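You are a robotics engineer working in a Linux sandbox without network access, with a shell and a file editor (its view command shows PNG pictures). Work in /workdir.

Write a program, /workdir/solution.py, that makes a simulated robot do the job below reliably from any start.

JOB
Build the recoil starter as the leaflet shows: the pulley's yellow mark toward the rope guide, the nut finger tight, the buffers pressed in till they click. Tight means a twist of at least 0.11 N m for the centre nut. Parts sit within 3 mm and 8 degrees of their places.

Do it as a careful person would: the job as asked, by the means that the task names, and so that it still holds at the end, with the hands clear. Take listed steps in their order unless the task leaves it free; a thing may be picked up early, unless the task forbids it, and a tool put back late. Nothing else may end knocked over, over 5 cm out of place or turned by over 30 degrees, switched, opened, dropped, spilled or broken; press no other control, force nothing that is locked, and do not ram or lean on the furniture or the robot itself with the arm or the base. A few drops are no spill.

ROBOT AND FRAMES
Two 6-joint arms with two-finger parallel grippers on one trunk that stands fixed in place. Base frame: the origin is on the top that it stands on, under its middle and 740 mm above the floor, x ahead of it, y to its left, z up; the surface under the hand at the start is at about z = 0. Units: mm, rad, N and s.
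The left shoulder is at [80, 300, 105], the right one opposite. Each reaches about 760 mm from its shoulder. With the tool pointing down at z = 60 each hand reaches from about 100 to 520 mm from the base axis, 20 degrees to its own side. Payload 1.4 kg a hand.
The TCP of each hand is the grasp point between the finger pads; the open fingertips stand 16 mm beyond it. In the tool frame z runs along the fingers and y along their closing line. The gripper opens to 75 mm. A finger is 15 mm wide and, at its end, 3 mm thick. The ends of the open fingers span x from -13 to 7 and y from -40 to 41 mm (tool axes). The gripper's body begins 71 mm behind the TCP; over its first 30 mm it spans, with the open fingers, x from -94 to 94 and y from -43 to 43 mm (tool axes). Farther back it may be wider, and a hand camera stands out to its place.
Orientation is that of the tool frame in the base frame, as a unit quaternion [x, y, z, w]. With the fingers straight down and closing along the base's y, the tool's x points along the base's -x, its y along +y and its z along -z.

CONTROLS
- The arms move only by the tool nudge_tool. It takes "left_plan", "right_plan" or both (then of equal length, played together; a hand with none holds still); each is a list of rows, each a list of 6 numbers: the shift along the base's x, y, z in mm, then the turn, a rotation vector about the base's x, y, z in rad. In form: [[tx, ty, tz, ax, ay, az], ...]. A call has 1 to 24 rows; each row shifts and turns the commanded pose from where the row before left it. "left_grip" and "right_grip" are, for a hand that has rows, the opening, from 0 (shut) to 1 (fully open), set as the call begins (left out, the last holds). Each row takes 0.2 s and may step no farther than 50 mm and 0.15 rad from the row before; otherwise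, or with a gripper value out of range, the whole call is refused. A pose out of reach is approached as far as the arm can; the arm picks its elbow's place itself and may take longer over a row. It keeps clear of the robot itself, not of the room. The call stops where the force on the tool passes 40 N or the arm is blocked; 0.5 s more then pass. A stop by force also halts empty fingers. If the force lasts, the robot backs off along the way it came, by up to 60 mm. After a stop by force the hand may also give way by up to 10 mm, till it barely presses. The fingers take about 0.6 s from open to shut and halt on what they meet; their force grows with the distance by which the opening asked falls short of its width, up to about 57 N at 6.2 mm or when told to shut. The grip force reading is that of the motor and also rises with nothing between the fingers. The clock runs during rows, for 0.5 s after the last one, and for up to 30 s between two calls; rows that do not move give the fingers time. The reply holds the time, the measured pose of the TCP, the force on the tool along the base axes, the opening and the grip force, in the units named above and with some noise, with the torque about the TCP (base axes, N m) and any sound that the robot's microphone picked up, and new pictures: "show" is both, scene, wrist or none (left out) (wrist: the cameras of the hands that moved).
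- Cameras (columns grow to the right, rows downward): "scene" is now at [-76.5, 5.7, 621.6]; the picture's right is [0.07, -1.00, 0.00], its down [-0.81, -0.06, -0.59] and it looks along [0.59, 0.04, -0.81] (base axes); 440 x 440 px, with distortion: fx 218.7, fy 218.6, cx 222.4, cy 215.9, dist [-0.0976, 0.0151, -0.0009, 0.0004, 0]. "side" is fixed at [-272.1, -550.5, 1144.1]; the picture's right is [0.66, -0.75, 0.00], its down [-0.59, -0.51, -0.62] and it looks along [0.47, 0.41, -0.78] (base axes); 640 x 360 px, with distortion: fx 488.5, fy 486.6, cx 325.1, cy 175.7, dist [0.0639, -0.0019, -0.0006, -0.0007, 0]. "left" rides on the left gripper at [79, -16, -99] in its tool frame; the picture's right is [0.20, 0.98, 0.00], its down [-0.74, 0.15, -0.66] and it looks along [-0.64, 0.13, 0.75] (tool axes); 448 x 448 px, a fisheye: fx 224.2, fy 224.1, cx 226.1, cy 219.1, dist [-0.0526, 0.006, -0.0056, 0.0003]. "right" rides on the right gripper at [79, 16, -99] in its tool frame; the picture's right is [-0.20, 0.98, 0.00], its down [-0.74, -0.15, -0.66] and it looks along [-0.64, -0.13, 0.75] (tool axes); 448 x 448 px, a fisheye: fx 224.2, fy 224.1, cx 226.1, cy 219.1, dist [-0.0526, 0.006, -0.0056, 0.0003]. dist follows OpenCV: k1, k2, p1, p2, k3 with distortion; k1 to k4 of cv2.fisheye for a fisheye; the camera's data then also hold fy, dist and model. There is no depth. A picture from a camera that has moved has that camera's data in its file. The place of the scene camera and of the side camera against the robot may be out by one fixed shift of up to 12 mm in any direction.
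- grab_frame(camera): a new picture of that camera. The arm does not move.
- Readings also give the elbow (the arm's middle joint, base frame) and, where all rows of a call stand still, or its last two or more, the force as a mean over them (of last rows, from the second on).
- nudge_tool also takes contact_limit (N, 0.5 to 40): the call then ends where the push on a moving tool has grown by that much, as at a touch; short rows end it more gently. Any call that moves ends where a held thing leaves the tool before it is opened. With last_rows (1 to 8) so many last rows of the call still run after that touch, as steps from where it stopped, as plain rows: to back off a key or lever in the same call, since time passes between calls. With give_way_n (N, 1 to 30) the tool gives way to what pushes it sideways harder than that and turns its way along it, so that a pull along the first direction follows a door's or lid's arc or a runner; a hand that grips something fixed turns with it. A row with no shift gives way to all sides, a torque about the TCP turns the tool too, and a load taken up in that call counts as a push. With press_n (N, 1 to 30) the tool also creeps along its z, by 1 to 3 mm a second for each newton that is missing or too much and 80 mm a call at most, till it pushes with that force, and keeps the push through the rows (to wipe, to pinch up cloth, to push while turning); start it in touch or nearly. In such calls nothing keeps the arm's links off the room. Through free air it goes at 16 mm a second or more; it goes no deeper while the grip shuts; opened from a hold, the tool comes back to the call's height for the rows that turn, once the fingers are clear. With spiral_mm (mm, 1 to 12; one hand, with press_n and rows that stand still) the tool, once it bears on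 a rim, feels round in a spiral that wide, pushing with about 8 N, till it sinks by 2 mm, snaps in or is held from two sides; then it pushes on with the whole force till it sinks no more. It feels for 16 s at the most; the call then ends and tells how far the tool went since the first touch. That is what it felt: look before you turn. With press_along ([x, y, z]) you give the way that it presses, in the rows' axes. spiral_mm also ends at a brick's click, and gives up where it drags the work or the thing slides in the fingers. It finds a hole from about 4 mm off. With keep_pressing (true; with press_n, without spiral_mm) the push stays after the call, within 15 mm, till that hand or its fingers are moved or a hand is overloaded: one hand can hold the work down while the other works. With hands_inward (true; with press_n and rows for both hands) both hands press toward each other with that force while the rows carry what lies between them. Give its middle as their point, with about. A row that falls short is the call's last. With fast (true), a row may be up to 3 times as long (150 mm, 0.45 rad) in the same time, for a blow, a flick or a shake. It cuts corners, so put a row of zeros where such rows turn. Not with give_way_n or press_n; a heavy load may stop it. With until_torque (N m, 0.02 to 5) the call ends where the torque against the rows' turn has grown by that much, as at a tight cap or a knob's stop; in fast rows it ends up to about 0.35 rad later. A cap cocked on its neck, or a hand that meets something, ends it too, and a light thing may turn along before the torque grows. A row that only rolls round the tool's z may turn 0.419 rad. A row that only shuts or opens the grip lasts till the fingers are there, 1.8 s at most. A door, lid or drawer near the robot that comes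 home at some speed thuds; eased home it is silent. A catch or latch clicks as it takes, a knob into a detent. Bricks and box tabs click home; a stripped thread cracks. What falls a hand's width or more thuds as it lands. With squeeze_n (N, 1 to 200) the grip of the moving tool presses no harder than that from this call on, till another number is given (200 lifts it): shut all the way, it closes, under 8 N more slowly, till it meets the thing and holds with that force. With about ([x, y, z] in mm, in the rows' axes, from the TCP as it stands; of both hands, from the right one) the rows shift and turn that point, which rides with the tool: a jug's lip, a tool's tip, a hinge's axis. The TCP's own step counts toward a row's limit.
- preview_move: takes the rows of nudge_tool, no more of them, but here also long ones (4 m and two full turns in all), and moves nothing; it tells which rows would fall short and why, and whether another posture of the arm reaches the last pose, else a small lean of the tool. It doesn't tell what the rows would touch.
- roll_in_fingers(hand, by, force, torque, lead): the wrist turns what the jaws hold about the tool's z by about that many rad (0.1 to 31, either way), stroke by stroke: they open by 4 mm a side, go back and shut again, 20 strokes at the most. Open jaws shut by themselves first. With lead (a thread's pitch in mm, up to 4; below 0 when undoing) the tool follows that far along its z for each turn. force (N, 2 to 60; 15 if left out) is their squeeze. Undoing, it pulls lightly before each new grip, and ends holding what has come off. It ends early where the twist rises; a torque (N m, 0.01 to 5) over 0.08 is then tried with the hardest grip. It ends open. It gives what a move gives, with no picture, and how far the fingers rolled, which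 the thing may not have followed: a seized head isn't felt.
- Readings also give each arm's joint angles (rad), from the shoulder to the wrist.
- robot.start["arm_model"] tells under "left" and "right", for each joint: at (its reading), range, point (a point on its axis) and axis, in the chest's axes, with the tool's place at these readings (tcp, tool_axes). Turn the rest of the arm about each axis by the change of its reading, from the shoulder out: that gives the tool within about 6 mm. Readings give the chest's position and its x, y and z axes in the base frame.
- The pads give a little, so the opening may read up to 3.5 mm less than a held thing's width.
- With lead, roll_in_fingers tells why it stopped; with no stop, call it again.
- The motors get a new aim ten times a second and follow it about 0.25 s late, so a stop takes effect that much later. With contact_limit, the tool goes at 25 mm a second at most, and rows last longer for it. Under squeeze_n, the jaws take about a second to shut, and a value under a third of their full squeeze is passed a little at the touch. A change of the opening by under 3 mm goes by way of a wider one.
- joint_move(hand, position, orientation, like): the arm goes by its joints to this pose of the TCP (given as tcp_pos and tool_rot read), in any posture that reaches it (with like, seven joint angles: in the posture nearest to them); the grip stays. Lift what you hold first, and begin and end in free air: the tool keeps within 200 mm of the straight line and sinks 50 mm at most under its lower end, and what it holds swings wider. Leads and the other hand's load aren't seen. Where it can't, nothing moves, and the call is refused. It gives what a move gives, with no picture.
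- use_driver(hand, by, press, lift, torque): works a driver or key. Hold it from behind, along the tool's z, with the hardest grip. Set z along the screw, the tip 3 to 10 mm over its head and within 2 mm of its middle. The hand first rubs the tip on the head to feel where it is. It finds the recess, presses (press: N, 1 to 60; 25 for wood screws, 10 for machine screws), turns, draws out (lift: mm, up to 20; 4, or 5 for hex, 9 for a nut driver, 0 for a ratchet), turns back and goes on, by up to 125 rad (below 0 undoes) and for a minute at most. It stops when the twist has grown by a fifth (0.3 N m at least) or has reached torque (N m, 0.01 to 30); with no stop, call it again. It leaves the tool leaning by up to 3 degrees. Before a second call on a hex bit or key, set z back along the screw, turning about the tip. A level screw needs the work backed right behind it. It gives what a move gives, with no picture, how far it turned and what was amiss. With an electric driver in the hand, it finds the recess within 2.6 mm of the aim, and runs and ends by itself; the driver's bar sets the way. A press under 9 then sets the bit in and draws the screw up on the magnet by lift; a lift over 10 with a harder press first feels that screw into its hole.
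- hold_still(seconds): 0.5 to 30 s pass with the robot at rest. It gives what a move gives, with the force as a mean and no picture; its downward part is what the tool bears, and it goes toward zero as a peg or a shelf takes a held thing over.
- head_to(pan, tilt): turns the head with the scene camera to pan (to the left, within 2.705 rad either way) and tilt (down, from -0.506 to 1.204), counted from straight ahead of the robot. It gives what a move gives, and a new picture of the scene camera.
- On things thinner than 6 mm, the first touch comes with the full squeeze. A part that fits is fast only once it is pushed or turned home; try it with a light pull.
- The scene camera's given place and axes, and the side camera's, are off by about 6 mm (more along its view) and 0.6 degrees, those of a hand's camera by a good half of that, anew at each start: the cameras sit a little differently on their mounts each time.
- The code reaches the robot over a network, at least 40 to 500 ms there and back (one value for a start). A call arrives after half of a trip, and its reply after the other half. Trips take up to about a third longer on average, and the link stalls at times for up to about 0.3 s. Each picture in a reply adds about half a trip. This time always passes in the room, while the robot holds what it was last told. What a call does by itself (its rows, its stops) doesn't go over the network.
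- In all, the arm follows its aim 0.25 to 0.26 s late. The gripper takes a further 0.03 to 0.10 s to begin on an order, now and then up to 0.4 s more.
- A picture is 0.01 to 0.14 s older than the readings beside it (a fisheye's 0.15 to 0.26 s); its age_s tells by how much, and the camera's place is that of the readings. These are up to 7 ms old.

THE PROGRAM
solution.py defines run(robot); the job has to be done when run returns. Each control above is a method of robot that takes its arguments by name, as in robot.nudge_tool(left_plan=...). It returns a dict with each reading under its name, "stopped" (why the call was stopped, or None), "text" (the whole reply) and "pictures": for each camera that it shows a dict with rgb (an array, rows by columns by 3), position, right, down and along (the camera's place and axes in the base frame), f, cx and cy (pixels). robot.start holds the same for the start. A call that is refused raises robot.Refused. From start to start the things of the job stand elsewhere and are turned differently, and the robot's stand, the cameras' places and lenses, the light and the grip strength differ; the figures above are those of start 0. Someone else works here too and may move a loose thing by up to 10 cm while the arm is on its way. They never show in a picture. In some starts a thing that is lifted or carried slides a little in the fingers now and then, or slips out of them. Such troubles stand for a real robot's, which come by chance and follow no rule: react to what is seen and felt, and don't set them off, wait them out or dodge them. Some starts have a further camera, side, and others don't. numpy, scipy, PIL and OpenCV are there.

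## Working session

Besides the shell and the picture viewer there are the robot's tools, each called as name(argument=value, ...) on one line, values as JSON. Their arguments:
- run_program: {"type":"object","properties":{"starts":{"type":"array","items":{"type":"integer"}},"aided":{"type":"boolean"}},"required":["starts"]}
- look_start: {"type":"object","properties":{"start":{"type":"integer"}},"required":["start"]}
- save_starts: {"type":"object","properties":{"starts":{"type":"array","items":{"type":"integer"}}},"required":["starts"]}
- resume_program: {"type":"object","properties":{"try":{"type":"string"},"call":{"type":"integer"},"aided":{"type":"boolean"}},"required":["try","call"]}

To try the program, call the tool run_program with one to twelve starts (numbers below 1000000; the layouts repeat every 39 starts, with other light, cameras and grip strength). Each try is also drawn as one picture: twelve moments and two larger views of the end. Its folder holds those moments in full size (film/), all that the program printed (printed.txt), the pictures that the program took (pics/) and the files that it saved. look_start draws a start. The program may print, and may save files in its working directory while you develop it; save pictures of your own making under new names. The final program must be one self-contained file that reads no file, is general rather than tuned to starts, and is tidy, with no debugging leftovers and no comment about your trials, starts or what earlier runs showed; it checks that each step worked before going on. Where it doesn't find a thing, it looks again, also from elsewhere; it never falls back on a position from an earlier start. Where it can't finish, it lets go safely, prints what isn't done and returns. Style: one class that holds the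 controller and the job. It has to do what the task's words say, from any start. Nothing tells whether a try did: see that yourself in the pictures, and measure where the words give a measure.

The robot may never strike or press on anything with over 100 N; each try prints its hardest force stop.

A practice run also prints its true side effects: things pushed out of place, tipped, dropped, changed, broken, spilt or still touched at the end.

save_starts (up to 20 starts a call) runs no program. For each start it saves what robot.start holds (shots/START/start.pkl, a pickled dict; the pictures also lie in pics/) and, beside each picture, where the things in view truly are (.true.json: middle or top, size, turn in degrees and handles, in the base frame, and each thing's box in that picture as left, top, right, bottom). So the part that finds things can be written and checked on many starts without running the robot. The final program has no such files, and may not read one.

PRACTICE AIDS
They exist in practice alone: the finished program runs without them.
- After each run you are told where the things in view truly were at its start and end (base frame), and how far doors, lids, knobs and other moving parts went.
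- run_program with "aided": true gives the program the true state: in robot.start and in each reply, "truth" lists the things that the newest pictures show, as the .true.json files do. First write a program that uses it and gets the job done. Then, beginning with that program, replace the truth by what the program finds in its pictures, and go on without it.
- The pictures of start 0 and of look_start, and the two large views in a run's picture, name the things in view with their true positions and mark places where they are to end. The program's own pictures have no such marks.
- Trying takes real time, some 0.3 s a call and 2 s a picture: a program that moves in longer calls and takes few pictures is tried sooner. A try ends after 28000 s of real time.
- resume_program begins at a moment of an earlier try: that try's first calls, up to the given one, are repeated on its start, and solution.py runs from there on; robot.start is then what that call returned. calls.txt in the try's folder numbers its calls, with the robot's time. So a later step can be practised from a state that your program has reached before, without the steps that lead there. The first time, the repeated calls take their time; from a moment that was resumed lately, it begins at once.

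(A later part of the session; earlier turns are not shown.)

```bash
cd /workdir && cat src/g_grasps.py src/p_job.py
```

```text
# ---------------------------------------------------------------- grasps, and ways from one place to another

STEEPEST = 36 * DEG
POLE_BEARING = heading(-arm_base("right"))


def grasps(centre, width, reach, pitches, spins=(0,), frame=np.eye(4), rough=False):
    """Ways to hold a part round a centre, with the fingertips reaching that far past it.

    In a rough grasp the part turns as the fingers shut: it only serves to lay the part elsewhere.
    """
    found = []
    for spin, pitch in itertools.product(np.array(spins) * DEG, np.array(pitches) * DEG):
        depth = max(2.5, (reach - 5.5 * abs(np.sin(pitch))) / np.cos(pitch))
        pose = shift(*centre) @ frame @ turn(spin * Z) @ turn(-pitch * Y) @ DOWN @ shift(-0.7, 0, depth - TIP)
        found.append(SimpleNamespace(pose=pose, width=width, cost=pitch ** 2 + 2 * rough, rough=rough))
    return found


def symmetries(kind):
    """The turns that leave a part looking the same."""
    flips = [np.eye(4)] + [shift(z=2 * BODY[kind].middle[2]) @ UPSIDE_DOWN] * KIND[kind].reversible
    return np.array([turn(angle * Z) @ flip for flip in flips
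                     for angle in np.linspace(0, 2 * np.pi, KIND[kind].order, endpoint=False)])


SLANTS, STEEP, ROUGH = (-24, -12, 0, 12, 24, 36), (-54, 54), (-36, -18, 0, 25, 44)
ALL_SLANTS = (*SLANTS, -35, 44)
GRASPS = {
    "cassette": grasps((0, 0, 8), 52, 3.5, SLANTS, [*range(-40, 41, 20), *range(140, 221, 20)]),
    "disc": grasps((0, 0, 0.75), 52, 4.5, SLANTS),
    "pulley": grasps((0, 0, 19), 54, 5, SLANTS, range(0, 360, 20)),
    "pawl": grasps((-2.3, 11, 4), 8, 2.5, [0], (90, 270), inverse(PAWL_ON_BACK))
    + grasps((-1, 11.3, 4), 8, 2.5, (-15, 15), (90, 270), inverse(PAWL_ON_BACK))
    + grasps((-3.3, 5.8, 6), 24.5, 3.2, SLANTS[:5], (15.4, 195.4))
    + grasps((-3.3, 5.8, 6.5), 24.5, 6.7, (-38, -41, -45), [17])
    + grasps((-3.3, 5.8, 6.5), 24.5, 6.7, (53, 57, 61), [197])
    + grasps((-1.3, 6, 2.5), 22, 2.5, ROUGH, range(0, 360, 30), inverse(PAWL_ON_BACK), True)
    + grasps((0, 0, -6), 5.2, 4, (-36, 36) + STEEP, (-8.4, 171.6), UPSIDE_DOWN),
    "bush": grasps((0, 0, 6), 19.8, 4, ALL_SLANTS) + grasps((0, 0, 5), 19.8, 6, STEEP)
    + grasps((0, 0, 9), 19.8, 5, (-90, -66, 66, 90)) + grasps((0, 5, 4.5), 9, 4, ROUGH, frame=inverse(ON_SIDE)),
    "retainer": grasps((0, 0, 8.5), 21, 4.5, ALL_SLANTS),
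    "nut": grasps((0, 0, 8), 13.9, 5, ALL_SLANTS, [90]) + grasps((0, 0, 6.5), 16, 5.5, STEEP)
    + grasps((0, 0, 10), 16, 4, (-90, 90)) + grasps((-2, 0, 6), 12, 4, ROUGH, [90], inverse(KIND["nut"].rests[1])),
    "guide": grasps((0, 0, 13), 15, 5, ALL_SLANTS) + grasps((0, 0, 11), 20, 5, STEEP + ROUGH, [90])
    + grasps((0, 0, 11), 15, 6, STEEP) + grasps((0, 0, 11), 25, 5, ROUGH, (30, 60, 120, 150), rough=True),
    "baffle": [g for a in range(0, 90, 15)
               for g in grasps(carry(turn(a * DEG * Z), (0, 46.85, 10)), 4.1, 5.5, (*SLANTS[1:], 44), (a, a + 180))],
    "buffer": grasps((0, 0, 17), 19, 4.5, ALL_SLANTS) + grasps((0, 0, 16.5), 19, 6, (*STEEP, -90, 90))
    + grasps((0, 0, 14), 19, 5.5, (-36, 0, 36), frame=UPSIDE_DOWN)
    + [g for lean in (-32, 32) for g in grasps((0, 0, 15.5), 22, 4, (-20, 0, 20), frame=turn(lean * DEG * X), rough=True)],
}


def eased(tools, steepest, pivot, lift):
    """Tool poses that lie too flat are raised: tipped about the pivot, and lifted by so much for each radian."""
    axis = tools[..., :3, 2]
    excess = np.clip(np.arccos(np.clip(-axis[..., 2], -1, 1)) - steepest, 0, 20 * DEG)
    tips = np.tile(np.eye(4), (*excess.shape, 1, 1))
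    turns = unit(np.cross(axis, -Z)) * excess[..., None]
    tips[..., :3, :3] = Rotation.from_rotvec(turns.reshape(-1, 3)).as_matrix().reshape(*excess.shape, 3, 3)
    tips[..., :3, 3] = pivot - tips[..., :3, :3] @ pivot + lift * excess[..., None] * Z
    return tips @ tools


def leaving(kind, role, pose, tools):
    """The tool poses from which a part, once let go, falls into its pose on the bench, on a ledge or in its seat."""
    if role == "bench":
        return eased(tools, STEEPEST, middle_of(kind, pose), 0.6 * BODY[kind].radius)
    return shift(z=KIND[kind].drop) @ tools


def strain(hand, tools, lift, error, margin=0.05):
    """How awkward the arm finds these tool poses and those a lift above them; infinite if out of reach."""
    q = np.array([true_joints(hand, shift(z=up) @ tools, error) for up in (0, lift)])
    over = np.maximum(q[..., 3] - PITCH_LIMIT, 0)
    q[..., 3] = np.minimum(q[..., 3], PITCH_LIMIT - 0.05)
    spare = leeway(q).min(0) * ((abs(q[0, ..., 0] - POLE_BEARING) > 0.3) | (q[0, ..., 2] > 2.45))
    cost = 0.02 / np.maximum(spare, 0.02) + 0.5 * (1 + tools[..., 2, 2]) + 10 * over[0] + 4 * over[1]
    return np.where((spare > margin) & (over[0] < 0.21 - margin) & (over[1] < 0.33 - margin), cost, np.inf)


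def crowding(room, tool, width, leaving, slack=0.0):
    """How cramped a grasp is (infinite if the hand has no room), and the opening with which to come or go."""
    options, tool = [], shift(z=3.0 * (tool[2, 2] > -0.5)) @ tool
    for margin in (12, 8, 5, 1.5)[:3 + leaving]:
        balls = hand_balls(round(width + margin))
        clear = min(clearances(room, balls, shift(z=up) @ tool).min() for up in (1.5, 8, 18)) + slack
        bulk = clearances(room, balls[balls[:, 2] < -20], tool).min() + slack
        cost = 3 / margin + 1 / min(clear, 4) + 2 / (bulk + 1) - 0.5 if clear > 0.3 and bulk > 1 else np.inf
        options.append((cost, width + max(margin, 4)))
        if clear > 4 or clear < -6:
            break
    return min(options)


def cheapest_chain(take, leave, goals):
    """The cheapest series of transfers (from, hold, to) from place 0 to a goal, given costs by place and hold."""
    cost, chains = np.r_[0, np.full(len(take) - 1, np.inf)], [[] for _ in take]
    for _ in range(4):
        holding = cost[:, None] + take
        reached, source = holding.min(0) + leave, holding.argmin(0)
        chains = [chains[source[hold]] + [(source[hold], hold, place)] if reached[place, hold] < cost[place] else chains[place]
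                  for place, hold in enumerate(reached.argmin(1))]
        cost = np.minimum(cost, reached.min(1))
    best = min(goals, key=lambda place: cost[place])
    return cost[best], chains[best]


    # ------------------------------------------------------------ the job

    def transfer(self, thing, seats, slack=0.0):
        """Takes a thing one stage toward one of the seats or, with none, to another spot."""
        way = self.plan(thing, seats, slack)
        tool = thing.pose @ way.grasp
        try:
            self.grip(thing, way)
            self.rise(way.hand, self.lift(thing))
            tool = way.target @ way.grasp
            if way.role == "seat":
                self.insert(way)
            else:
                self.set_down(way)
        except Trouble:
            self.failures.append((way.hand, tool, 2.5, 30 * DEG))
            raise

    def neighbours(self, thing):
        """The other loose parts, nearest first, each with the distance of its middle from the thing, seen from above."""
        room, found = room_of([(BULK[thing.kind], thing.pose)]), []
        for other in (t for kind in SEATS for t in self.loose(kind) if t is not thing and not self.in_housing(t.pose)):
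            plumb = np.linspace(middle_of(other.kind, other.pose) * [1, 1, 0], top_of(other.kind, other.pose), 12)
            found.append((distances(room, plumb).min() - 60 * (other.kind == "baffle"), other))
        return sorted(found, key=lambda pair: pair[0])

    def set_aside(self, other, thing):
        self.clue = middle_of(other.kind, other.pose)
        spot = middle_of(thing.kind, thing.pose)
        self.transfer(self.locate(other.kind), [])
        self.clue = spot

    def advance(self, thing):
        """Moves a part on toward its seat, after clearing away what lies on it or leaves the fingers no room."""
        neighbours = self.neighbours(thing)
        for distance, other in neighbours:
            if distance < 5 and BODY[other.kind].radius < BODY[thing.kind].radius:
                with contextlib.suppress(NoWay):
                    return self.set_aside(other, thing)
        try:
            return self.transfer(thing, self.seats(thing))
        except NoWay:
            for distance, other in neighbours:
                if distance < 70 and not self.held:
                    with contextlib.suppress(NoWay):
                        return self.set_aside(other, thing)
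            if self.held:
                raise
        self.transfer(thing, self.seats(thing), 3.0)

    def misfit(self, thing):
        """The free seat nearest to a thing, in the thing's own symmetry, and the step from there to the thing."""
        seat = min((seat @ spin for seat in self.seats(thing) for spin in symmetries(thing.kind)),
                   key=lambda pose: extent(pose, thing.pose, 5))
        return seat, step_between(seat, thing.pose)

    def fit_next(self, kind):
        """Looks at a loose part of that kind. Counts it as fitted if it sits right, and otherwise does what it needs next."""
        DEBUG(CK(self))
        thing = self.locate(kind)
        seat, off = self.misfit(thing)
        DEBUG('   misfit', kind, off / UNITS)
        if np.linalg.norm(off[:2]) > 2.6 or not -4 - THREAD * (kind == "nut") < off[2] < 2 or np.linalg.norm(off[3:5]) > 7 * DEG:
            self.advance(thing)
        elif kind == "nut" and not (self.tight and off[2] < 2 - THREAD):
            self.tighten(thing)
        elif kind in ("pulley", "pawl") and abs(off[5]) > 3.5 * DEG:
            self.twist(thing, seat)
        elif KIND[kind].order > 4 or abs(off[5]) < 6.5 * DEG:
            thing.pose, thing.fitted = seat @ turn(off[5] * Z), True
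        else:
            self.advance(thing)

    def true_pulley(self):
        """Turns the pulley back if work on it has turned its mark away from the notch."""
        for pulley in self.fitted("pulley"):
            seat = self.housing @ SEATS["pulley"][0]
            if abs(step_between(seat, pulley.pose)[5]) > 3 * DEG:
                self.views_of(top_of("pulley", seat), 60, [0.0])
                if abs(step_between(seat, pulley.pose)[5]) > 2.5 * DEG:
                    with contextlib.suppress(NoWay):
                        self.twist(pulley, seat)

    def fit_all(self, kind):
        troubles = 0
        for _ in range(12 * KIND[kind].count):
            if len(self.fitted(kind)) == KIND[kind].count:
                return
            try:
                self.fit_next(kind)
                if kind in ("pawl", "bush", "retainer", "nut"):
                    self.true_pulley()
            except Trouble as trouble:
                DEBUG('TROUBLE', trouble)
                troubles += 1
                if troubles > 3 + KIND[kind].count:
                    raise trouble
                self.recover()
        raise Trouble(f"the {kind} does not come to sit right")

    def recover(self):
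        for _ in range(3):
            with contextlib.suppress(Trouble):
                return self.put_away()
        raise Trouble("the hand cannot be freed")

    def prepare(self):
        """Calibrates the arms on the housing and finds the parts. One arm may do if the other is too far off."""
        for hand in HANDS:
            self.park(hand, 0)
            self.park(hand)
        first = self.find_housing()
        views = self.calibrate(first)
        if np.linalg.norm(self.housing[:3, 3] - arm_base(OTHER[first])) < 640:
            with contextlib.suppress(Trouble):
                views += self.calibrate(OTHER[first])
        for hand in self.hands[::-1]:
            views += self.survey(hand, views, 14 // len(self.hands), 170)
        views = [self.place_view(view) for view in views]
        DEBUG(SURVEY(self, views))
        self.find_leaflet(views)
        self.take_stock(views)
        self.find_clutter(views)

    def assemble(self):
        for kind in SEATS:
            self.fit_all(kind)
            if kind == "pawl" and not self.fitted("bush"):
                for pawl in self.fitted(kind):
                    pawl.fitted = False
                self.fit_all(kind)

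    def run(self):
        try:
            self.prepare()
            self.assemble()
        except (Trouble, self.robot.Refused) as trouble:
            missing = [kind for kind in SEATS if len(self.fitted(kind)) < KIND[kind].count]
            print(f"Not finished: {trouble}. Still to be fitted: {', '.join(missing)}.")
            with contextlib.suppress(Trouble):
                self.recover()
        if self.working:
            with contextlib.suppress(Trouble):
                self.park(self.working)
```

```bash
cd /workdir && head -c 29000 src/m_control.py
```

```text
# ---------------------------------------------------------------- the robot and the job

TRAVEL_HEIGHT, HOVER = 135.0, 25.0
SQUEEZE, TIGHT, INCH = 35, 0.2, 4 * DEG
ARM_SCATTER = spread(0.55, 0.55, 0.55, 0.13, 0.13, 0.13)
TRANSFER = 3.0
FEELERS = [(0.0, 0.0)] + [(r * np.cos(a), r * np.sin(a)) for r in (1.3, 2.6) for a in np.array([0, 2, 4, 1, 3, 5]) * np.pi / 3]


class Trouble(Exception):
    """A step has not worked."""


class NoWay(Trouble):
    """A move cannot be made; nothing has moved."""


class StarterBuilder:
    def __init__(self, robot):
        self.robot, self.reply = robot, robot.start
        self.error = {hand: USUAL_ERROR for hand in HANDS}
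        self.sightings = {hand: [] for hand in HANDS}
        self.bias = {hand: np.zeros(3) for hand in HANDS}
        self.mount = dict(MOUNT)
        self.command = {hand: self.reading(hand) for hand in HANDS}
        self.housing = self.held = self.working = self.clue = None
        self.hands, self.tight = [], False
        self.clicks, self.clutter, self.failures, self.hints = 0, [], [], []
        self.leaflet = [shift(x) @ LEAFLET for x in (-70, -35, 0, 35, 70)]
        self.things = [SimpleNamespace(kind=kind, pose=None, score=0.0, fresh=False, fitted=False)
                       for kind in KIND for _ in range(KIND[kind].count)]

    # ------------------------------------------------------------ moving

    def reading(self, hand):
        pose = shift(*(self.reply[hand + "_tcp_pos"] - self.bias[hand]))
        pose[:3, :3] = Rotation.from_quat(self.reply[hand + "_tool_rot"]).as_matrix()
        return pose

    def tool(self, hand):
        return self.to_world(hand, self.reading(hand))

    def to_world(self, hand, pose):
        return true_tool(hand, backward(hand, pose), self.error[hand])

    def joints(self, hand, pose):
        return true_joints(hand, pose, self.error[hand])

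    def to_read(self, hand, pose):
        q = self.joints(hand, tipped(hand, pose, self.error[hand]))
        if leeway(q) < 0:
            raise NoWay("a pose is out of reach")
        return forward(hand, q)

    def gap(self, hand):
        return self.reply[hand + "_finger_gap"]

    def send(self, hand, path, gap=None, stride=40.0, rest=1, **options):
        """Commands the poses (as the motors read them) one after the other. Gives why it stopped, if it did."""
        rows = []
        for pose in path:
            step = step_between(self.command[hand], pose)
            count = int(max(np.linalg.norm(step[:3]) / stride, np.linalg.norm(step[3:]) / 0.145)) + 1
            rows += [(step / count).tolist()] * count
            self.command[hand] = pose
        rows += [[0.0] * 6] * rest
        if gap is not None:
            options[hand + "_grip"] = float(np.clip(gap / FULL_GAP, 0, 1))
        for first in range(0, len(rows), 24):
            self.reply = self.robot.nudge_tool(**{hand + "_plan": rows[first:first + 24]}, **options)
            self.clicks += "heard: snap" in self.reply["text"]
            if self.reply["stopped"]:
                self.command[hand] = self.reading(hand)
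                break
        if self.held and self.gap(self.held.hand) < max(self.held.gap - 4, 0.4 * self.held.gap):
            self.held.gap, self.clue = 0.0, carry(self.tool(self.held.hand), TIP * Z)
            raise Trouble(f"the {self.held.part.kind} has slipped")
        return self.reply["stopped"]

    def move(self, hand, pose, **options):
        return self.send(hand, [self.to_read(hand, pose)], **options)

    def lag(self, hand, pose):
        """The step from the tool to that pose, reckoned at the held part or else at the fingertips."""
        focus = self.held.pose if self.held else shift(z=TIP)
        return step_between(self.tool(hand) @ focus, tipped(hand, pose, self.error[hand]) @ focus)

    def trim(self, hand, lag):
        """Makes the next commands allow for this lag. Small turns are left alone: the wrist sticks."""
        if np.linalg.norm(lag[3:]) > 0.022:
            self.command[hand] = self.reading(hand)
        else:
            self.command[hand] = shift(*-lag[:3] * (0.7 + 0.3 * ramp(abs(lag[:3]), 1, 3))) @ self.command[hand]

    def descend(self, hand, goal, heights, tolerance):
        """Comes down through free air to these heights over the goal. Never turning back, the joints lag steadily."""
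        pushed = 0.0
        for height in [*heights, *heights[-1:] * 4]:
            self.move(hand, shift(z=height) @ goal, stride=6)
            lag = self.lag(hand, shift(z=height) @ goal)
            if height == heights[-1]:
                if lag[2] < -2.5 and pushed > 7:
                    raise Trouble("something is in the hand's way")
                if np.linalg.norm(lag[:2]) < tolerance and lag[2] > -1:
                    return
                lag[2] *= lag[2] < -1
                pushed -= lag[2]
            self.trim(hand, lag)

    def lower(self, hand, goal, deepest):
        """Goes down toward the goal, always aiming a little below the tool, till it is held up. Gives its height over the goal."""
        height, stalls = -self.lag(hand, goal)[2], 0
        while stalls < 2 and height > deepest:
            aim = height - (9 if stalls else min(6, height - deepest + 2))
            self.move(hand, shift(z=aim) @ goal, stride=4)
            lag = self.lag(hand, goal)
            DEBUG('   lower', aim, -lag / UNITS, self.reply[hand + '_wrist_force'], self.reply['stopped'])
            stalls, height = (stalls + 1) * (height + lag[2] < 1.2), -lag[2]
            if not stalls:
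                self.trim(hand, lag * [0.6, 0.6, 0, 0, 0, 0])
        return height

    def set_gap(self, hand, gap, **options):
        self.send(hand, [], gap, rest=3, **options)

    def room(self, hand, without=()):
        """What the hand has to keep clear of."""
        things = [(BULK["bench"], np.eye(4)), (BULK["pole"], np.eye(4))]
        things += [(BULK["arm base"], shift(*arm_base(h)[:2] + self.error[h][10:12])) for h in HANDS] + self.clutter
        if hand and self.working != OTHER[hand]:
            things.append(([box(110, 70, -280, TIP)], self.tool(OTHER[hand])))
        if self.housing is not None:
            things.append((BULK["housing"] + BULK["surroundings"], self.housing))
            things += [(BULK["leaflet"], self.housing @ pose) for pose in self.leaflet]
        return room_of(things + [(BULK[t.kind], t.pose) for t in self.things if t.pose is not None
                                 and not any(t is other for other in without)])

    def change_to(self, hand):
        if self.working == OTHER[hand]:
            self.park(self.working)
        self.working = hand

    def travel(self, hand, goal, gap=None):
        """Takes the hand up, over everything on the bench and down to the goal."""
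        self.change_to(hand)
        late = gap and gap > self.gap(hand) and clearances(self.room(hand), hand_balls(round(gap)), self.tool(hand)).min() < 6
        for _ in range(3):
            path = self.clear_route(hand, goal, self.gap(hand) if late or not gap else gap)
            stopped = self.send(hand, [self.to_read(hand, pose) for pose in path[:0:-2][::-1]], None if late else gap)
            if not stopped:
                break
            if "left the tool" not in stopped:
                raise Trouble("the hand was " + stopped)
        if late:
            self.set_gap(hand, gap)
        self.trim(hand, self.lag(hand, goal))

    def allowed(self, hand, path):
        """Whether the robot would go along the path without stopping short of its own body."""
        poses = [self.command[hand]] + [self.to_read(hand, pose) for pose in path[:0:-(len(path) // 24 + 1)][::-1]]
        rows = [step_between(a, b).tolist() for a, b in zip(poses, poses[1:])]
        return "would meet" not in self.robot.preview_move(**{hand + "_plan": rows})["text"]

    def clear_route(self, hand, goal, gap, onward=()):
        """The lowest of the routes that keep the hand and its load well clear, or else the clearest."""
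        room, balls, narrow = self.room(hand), hand_balls(round(gap)), []
        if self.held:
            room = self.room(hand, [self.held.part])
            load = carry(self.held.pose, BODY[self.held.part.kind].corners[::3])
            balls = np.vstack([balls, np.c_[load, np.zeros(len(load))]])
        for height, reach in [(-50, 600), (75, 600)] + list(itertools.product((TRAVEL_HEIGHT, 175), (600, 340, 240, 150))):
            path = route(hand, self.tool(hand), tipped(hand, goal, self.error[hand]), height, reach, self.error[hand])
            clear = np.array([clearances(room, balls, pose) for pose in path])
            gone = np.r_[0, np.cumsum([extent(a, b, 0) for a, b in zip(path, path[1:])])][:, None]
            wanted = np.minimum(np.minimum(clear[0] + 0.3 * gone, clear[-1] + 0.3 * (gone[-1] - gone)) - 2, 16)
            spare = (clear - wanted).min()
            if spare >= 0:
                if self.allowed(hand, [*path, *onward]):
                    return path
            elif spare > -2 or clear[1:].min() > 2:
                narrow.append((spare, path))
        for _, path in sorted(narrow, key=lambda pair: -pair[0]):
            if self.allowed(hand, [*path, *onward]):
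                return path
        raise NoWay("there is no clear way")

    def passable(self, hand, pose, height, gap):
        """Whether the hand can come down to a pose from that high over it. If not, later plans avoid the pose."""
        self.change_to(hand)
        try:
            self.clear_route(hand, shift(z=height) @ pose, gap, [pose])
        except NoWay:
            DEBUG('   vetoed', hand, pose[:3, 3])
            self.failures.append((hand, pose, 100, 5 * DEG))
            return False
        return True

    def try_travel(self, hand, goal):
        try:
            self.travel(hand, goal, FULL_GAP)
        except NoWay:
            return False
        return True

    def park(self, hand, bearing=1.0):
        self.working = None
        self.travel(hand, within_reach(hand, [bearing * SIDE[hand], 130, 160, 0.3, 0, 0], 0.08, self.error[hand]))
        self.working = None

    def viewpoint(self, hand, point, distance, pitch=0.0, lean=0.0, roll=0.0):
        """A pose within reach, as near as may be to one that has the point that far ahead of the fingers."""
        bearing = heading(point - arm_base(hand))
        for _ in range(4):
            axes = posture(hand, bearing, 0, 0, pitch, lean, roll)[:3, :3]
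            wrist = point - axes @ (WRIST_TO_TCP + distance * Z) - arm_base(hand)
            bearing = heading(wrist)
        aim = [bearing, np.hypot(*wrist[:2]), point[2] - distance * axes[2, 2], pitch, lean, roll]
        return within_reach(hand, aim, 0.08, self.error[hand])

    # ------------------------------------------------------------ looking and calibrating

    def camera(self, hand, q, error=None):
        return true_tool(hand, q, self.error[hand] if error is None else error) @ self.mount[hand]

    def place_view(self, view):
        """Gives the view its place in the world, and what the hand itself hides in it."""
        view.pose = self.camera(view.hand, view.q)
        view.tool = view.pose @ inverse(self.mount[view.hand])
        view.blockers = [(FINGER[side], view.tool @ shift(y=side * view.gap / 2)) for side in (-1, 1)]
        return view

    def snapshot(self, hand, pause=6):
        self.send(hand, [], rest=pause)
        view = make_view(self.robot.grab_frame(camera=hand)["pictures"][hand])
        read = view.pose @ inverse(MOUNT[hand])
        self.bias[hand] += 0.3 * np.clip(self.reading(hand)[:3, 3] - read[:3, 3], -1, 1)
        view.hand, view.q, view.gap = hand, backward(hand, read), self.gap(hand)
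        return balanced(self.place_view(view))

    def look(self, hand):
        """A new picture from the hand's camera. Where it shows the housing, it corrects the arm's model too.

        Its drift is the small displacement of the housing that the model leaves in this posture.
        """
        for pause in (2, 10):
            view = self.snapshot(hand, pause)
            load = [(BODY[self.held.part.kind], view.tool @ self.held.pose)] if self.held else []
            others = load + [(body, pose) for body, pose in self.others()[1:] if body.radius > 20]
            found = housing_near(view, self.housing, others)
            if found.score < 0.27 or extent(found.pose, self.housing) < 12:
                break
        view.drift = np.eye(4)
        if self.note_housing(view, found):
            found = fit(HOUSING, self.housing, [view], ARM_SCATTER, (4, 3, 2, 1.5), others)
            view.drift = found.pose @ inverse(self.housing)
            if self.fitted("pulley") and extent(view.pose, self.housing, 0) < 270:
                self.follow_pulley(view, load)
        return view

    def pawls_on(self, thing):
        return [t for t in self.things if (t.kind, thing.kind) == ("pawl", "pulley") and t.pose is not None
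                and extent(t.pose, thing.pose, 0) < 36 and not (self.held and t is self.held.part)]

    def move_with_pawls(self, thing, pose):
        for pawl in self.pawls_on(thing):
            pawl.pose = pose @ inverse(thing.pose) @ pawl.pose
        thing.pose = pose

    def follow_pulley(self, view, load):
        """The pulley turns freely on its shaft: notes how it stands now, with the pawls that are on it."""
        pulley = self.fitted("pulley")[0]
        pawls = self.pawls_on(pulley)
        others = load + self.others(pulley, *pawls) + [(BODY["pawl"], t.pose) for t in pawls]
        expected = view.drift @ pulley.pose
        found = max((fit(BODY["pulley"], expected @ turn(angle * DEG * Z), [view], spread(0.7, 0.7, 0.15, 0.1, 0.1, 4),
                         others=others, anchor=expected) for angle in (0, -7, 7)), key=lambda f: f.score)
        if found.score > 0.7 * GOOD_FIT:
            self.move_with_pawls(pulley, levelled(inverse(view.drift) @ found.pose, pulley.pose[2, 3]))
        DEBUG('  pulley', found.score, step_between(self.housing, pulley.pose) / UNITS, 'sd', np.linalg.inv(found.information + spread(.5, .5, .3, .1, .1, 40))[5, 5] ** .5 / DEG, TRUE(self, 'pulley'))

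    def note_housing(self, view, found):
        DEBUG('  housing', view.hand, *([found.score, found.count, step_between(self.housing, found.pose) / UNITS] if found else []))
        if not found or found.score < 0.27 or found.count < 80:
            return False
        self.sightings[view.hand].append(sighting(view, found))
        self.adjust_arm(view.hand)
        self.place_view(view)
        return True

    def adjust_arm(self, hand):
        """Fits the arm's errors, and with the first arm the housing's place too, to its sightings of the housing."""
        sightings = self.sightings[hand]
        del sightings[14:-10]
        weights = [np.linalg.cholesky(np.linalg.inv(2 * doubt + np.linalg.inv(ARM_SCATTER))).T for _, _, doubt in sightings]

        def unpacked(x):
            slide = x[-3:] * [200, 200, 1] * (not self.hands)
            return USUAL_ERROR + x[:-3] * ERROR_SIZE, stepped(self.housing, np.insert(slide, 2, np.zeros(3)))

        def misfit(x):
            error, housing = unpacked(x)
            return np.concatenate([x] + [weight @ step_between(self.camera(hand, q, error) @ seen, housing)
                                         for weight, (q, seen, _) in zip(weights, sightings)])

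        first = np.r_[(self.error[hand] - USUAL_ERROR) / ERROR_SIZE, 0, 0, 0]
        self.error[hand], self.housing = unpacked(robust_solution(misfit, first))

    def find_mount(self, hand, views):
        """Finds how the camera sits on the hand, from where its pictures show the open fingers."""
        view = SimpleNamespace(**vars(views[0]))
        view.rgb = np.uint8(np.percentile([v.rgb for v in views], 85, axis=0))
        view.pose, view.blockers = MOUNT[hand], []
        found = max((fit(OPEN_JAWS, shift(*depth * MOUNT[hand][:3, 2]), [view], spread(5, 5, 5, 0.1, 0.1, 0.1),
                         (20, 14, 10, 6, 4, 3, 2, 1.5)) for depth in (-12, -6, 0, 6, 12)), key=lambda f: f.score)
        DEBUG('mount', hand, found.score, step_between(np.eye(4), found.pose) / UNITS)
        self.mount[hand] = inverse(found.pose) @ MOUNT[hand]

    def find_housing(self):
        """Finds the housing with the head's camera, then with the nearer hand's."""
        picture = self.robot.start["pictures"]["scene"]
        for pan in (0.0, 0.7, -0.7, None):
            for point in red_patches(make_view(picture)):
                hand = "left" if point[1] > 0 else "right"
                self.travel(hand, self.viewpoint(hand, point, 150, 0.3))
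                view = self.snapshot(hand)
                found = housing_in(view, point)
                if found and found.score > 0.27:
                    self.housing = levelled(found.pose, 0)
                    self.note_housing(view, found)
                    return hand
            if pan is not None:
                picture = self.robot.head_to(pan=pan, tilt=0.95)["pictures"]["scene"]
        raise Trouble("the housing is nowhere to be seen")

    def calibrate(self, hand):
        """Finds an arm's errors from pictures of the housing, taken with the wrist at many angles."""
        views, middle = [], carry(self.housing, FLOOR * Z)
        for distance, *angles in ((150, 15, 0, 0), (135, 15, 0, 80), (125, 10, 0, -90), (125, 35, 0, 0),
                                  (125, 12, 22, -20), (125, 12, -22, 20), (105, 0, 0, 100)):
            if self.try_travel(hand, self.viewpoint(hand, middle, distance, *np.array(angles) * DEG)):
                views.append(self.snapshot(hand))
                self.note_housing(views[-1], housing_near(views[-1], self.housing))
        if len(self.sightings[hand]) < 3:
            raise Trouble("the housing cannot be made out")
        self.find_mount(hand, views)
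        self.adjust_arm(hand)
        for _ in range(3):
            views = [self.place_view(view) for view in views]
            if not self.hands:
                self.housing = max((self.housing @ quarter for quarter in QUARTERS),
                                   key=lambda pose: sum(notch_evidence(view, pose) for view in views))
            fits = [housing_near(view, self.housing) for view in views]
            self.sightings[hand] = [sighting(view, found) for view, found in zip(views, fits) if found.score > 0.27]
            self.adjust_arm(hand)
        DEBUG('calibrated', hand, np.array([f.score for f in fits]), np.array([extent(f.pose, self.housing) for f in fits]), (self.error[hand] - USUAL_ERROR)[:13] / ERROR_UNIT[:13])
        self.hands.append(hand)
        return views

    def survey(self, hand, earlier, count, height):
        """Pictures of the arm's side of the bench, from where they add most to the earlier ones."""
        points = carry(self.housing, grid(*WORK_AREA * 0.88, 22.0, 5.0).reshape(-1, 3))
        near, far = (np.linalg.norm((points - arm_base(h))[:, :2], axis=1) for h in (hand, OTHER[hand]))
        points = points[(55 < near) & (near < np.minimum(far + 40 + 300 * (OTHER[hand] not in self.hands), 700))]

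        def sharpness(view):
            ray = view.pose[:3, 3] - points
            scale = view.focal[0] * np.sqrt(ray[:, 2] / np.linalg.norm(ray, axis=1) ** 3)
            return 0.85 * ramp(scale, 0.3, 0.8) * visible(view, points, [(HOUSING, self.housing)])

        options, chosen, views = [], [], []
        for bearing, reach, roll in itertools.product(np.arange(-1.5, 1.6, 0.25), (140, 220, 310, 400), (-1.9, 0, 1.9)):
            pose = within_reach(hand, [bearing, reach, height, 0.15, 0, roll], 0.08, self.error[hand])
            if clearances(self.room(hand), hand_balls(FULL_GAP), pose).min() > 30:
                view = make_view(self.robot.start["pictures"][hand])
                view.hand, view.q, view.gap = hand, self.joints(hand, pose), FULL_GAP
                options.append(((roll, bearing * roll), pose, sharpness(self.place_view(view))))
        need = np.prod([np.ones(len(points))] + [1 - sharpness(view) for view in earlier], axis=0)
        for _ in range(min(count, len(options))):
            chosen.append(options.pop(np.argmax([need @ option[2] for option in options])))
            need = need * (1 - chosen[-1][2])
        for _, pose, _ in sorted(chosen, key=lambda option: option[0]):
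            if self.try_travel(hand, pose):
                views.append(self.look(hand))
        return views

    def find_leaflet(self, views):
        """Narrows down where the leaflet may stand."""
        foot = carry(self.housing @ LEAFLET, np.c_[np.linspace(-270, 270, 9), np.full(9, 30), np.zeros(9)])
        views = sorted(views, key=lambda view: -visible(view, foot).sum())[:6]
        found = max((fit(SHEET, self.housing @ pose, views, spread(30, 30, 2, 1, 1, 4), (20, 15, 10, 7, 5, 3, 2))
                     for pose in self.leaflet), key=lambda f: f.score)
        DEBUG('leaflet', found.score, step_between(LEAFLET, inverse(self.housing) @ found.pose) / UNITS)
        if found.score > GOOD_FIT:
            self.leaflet = [inverse(self.housing) @ found.pose]

    def find_clutter(self, views):
        """Notes tall things that are not of the kit: places well above the bench where no picture shows its wood."""
        points = carry(self.housing, grid(*WORK_AREA * 1.2, 6.0, 42.0))
        seen, wood = np.zeros((2, *points.shape[:2]))
        for view in views:
            ray = view.pose[:3, 3] - points
            shown = visible(view, points.reshape(-1, 3)).reshape(seen.shape) & (np.linalg.norm(ray, axis=-1) < 3 * ray[..., 2])
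            seen += shown
            wood += shown * (likeness(colours_at(view, points)[0], "black") < 0.3)
        known = distances(self.room(None), points.reshape(-1, 3)).min(0).reshape(seen.shape) < 22
        for patch in patches(ndimage.binary_opening((seen > 1) & (wood < 0.2 * seen), iterations=2)):
            middle, sides, angle = cv2.minAreaRect(np.float32(points[patch][:, :2]))
            DEBUG('clutter', np.array(middle), np.array(sides), known[patch].mean())
            if max(sides) < 140 and known[patch].mean() < 0.2:
                self.clutter.append(([box(*np.array(sides) / 2 + 5, 0, 66)], shift(*middle) @ turn(angle * DEG * Z)))

    def floors(self, kind=None):
        """The flat things on which a thing of that kind may lie."""
        return [(BULK["housing"][:2], self.housing)] + [
            (FLOORS[t.kind], t.pose) for t in self.things
            if t.kind in FLOORS and kind not in FLAT_THINGS and t.pose is not None and (t.fitted or t.kind in FLAT_THINGS)]

    def screens(self):
        """The large things that can hide a part, as (body, pose)."""
        columns = [(COLUMN, shift(*foot[:2])) for foot in (np.zeros(3), *map(arm_base, HANDS))]
        return columns + self.others() + [(SHEET, self.housing @ self.leaflet[len(self.leaflet) // 2])]

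    def take_stock(self, views, wanted=None):
        """Checks the loose things against new pictures, and seeks in them the wanted kind and what is missing."""
        points = carry(self.housing, grid(*WORK_AREA, CELL))
        behind = carry(inverse(self.screens()[-1][1]), points)
        free = (abs(behind[..., 0]) > 225) | (behind[..., 2] > 4)
        for kinds in (FLAT_THINGS, [kind for kind in KIND if kind not in FLAT_THINGS]):
            loose = [t for t in self.things if t.kind in kinds and not t.fitted]
            screens, finds = self.screens(), []
            if kinds is not FLAT_THINGS:
                points[..., 2] = ground(points, self.floors())
            for thing in (t for t in loose if t.pose is not None):
                chosen = best_views(views, thing.kind, top_of(thing.kind, thing.pose), screens)
                again = refit(thing.kind, thing.pose, chosen, screens, thing.kind == wanted) if chosen else thing
                if again.score > 0.7 * GOOD_FIT:
                    finds.append(SimpleNamespace(kind=thing.kind, pose=again.pose, score=again.score,
                                                 merit=again.merit * bool(chosen), fresh=bool(chosen)))
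            sought = [kind for kind in kinds if kind == wanted
                      or sum(f.kind == kind and f.score > GOOD_FIT for f in finds) < sum(t.kind == kind for t in loose)]
            rgb = mosaic(views, points + 7 * Z, screens) if sought else None
            for kind in sought:
                for cell, yaw, answer in likely_places(kind, rgb, free, KIND[kind].count + 4):
                    spot = points[cell]
                    chosen = best_views(views, kind, spot + 6 * Z, screens)
                    found = chosen and match(kind, spot, yaw + heading(self.housing[:, 0]), chosen, screens, self.floors(kind))
                    DEBUG('   cand', kind, spot, found and found.score)
                    if found and found.score > GOOD_FIT:
                        finds.append(SimpleNamespace(kind=kind, pose=found.pose, score=found.score, merit=found.merit, fresh=True))
                    else:
                        self.hints.append(SimpleNamespace(kind=kind, spot=spot, score=answer + (found.score if found else 0.1)))
            finds = [a for a in finds if not any(a.kind == b.kind and a.merit < b.merit and overlap(a, b) for b in finds)]
            taken = []
            for find in sorted(finds, key=lambda f: -f.score):
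                thing = next((t for t in loose if t.kind == find.kind and not any(t is u for u in taken)), None)
                if thing and not any(overlap(find, other) for other in taken):
                    vars(thing).update(vars(find))
                    if thing.kind == "cassette" and thing.fresh:
                        thing.pose = with_tab(thing.pose, best_views(views, "cassette", top_of("cassette", thing.pose), screens), screens)
                    taken.append(thing)
            for thing in loose:
                if not any(thing is other for other in taken):
                    thing.pose = None
```

```bash
cd /workdir && tail -c +29001 src/m_control.py
```

```text
(no output)
```

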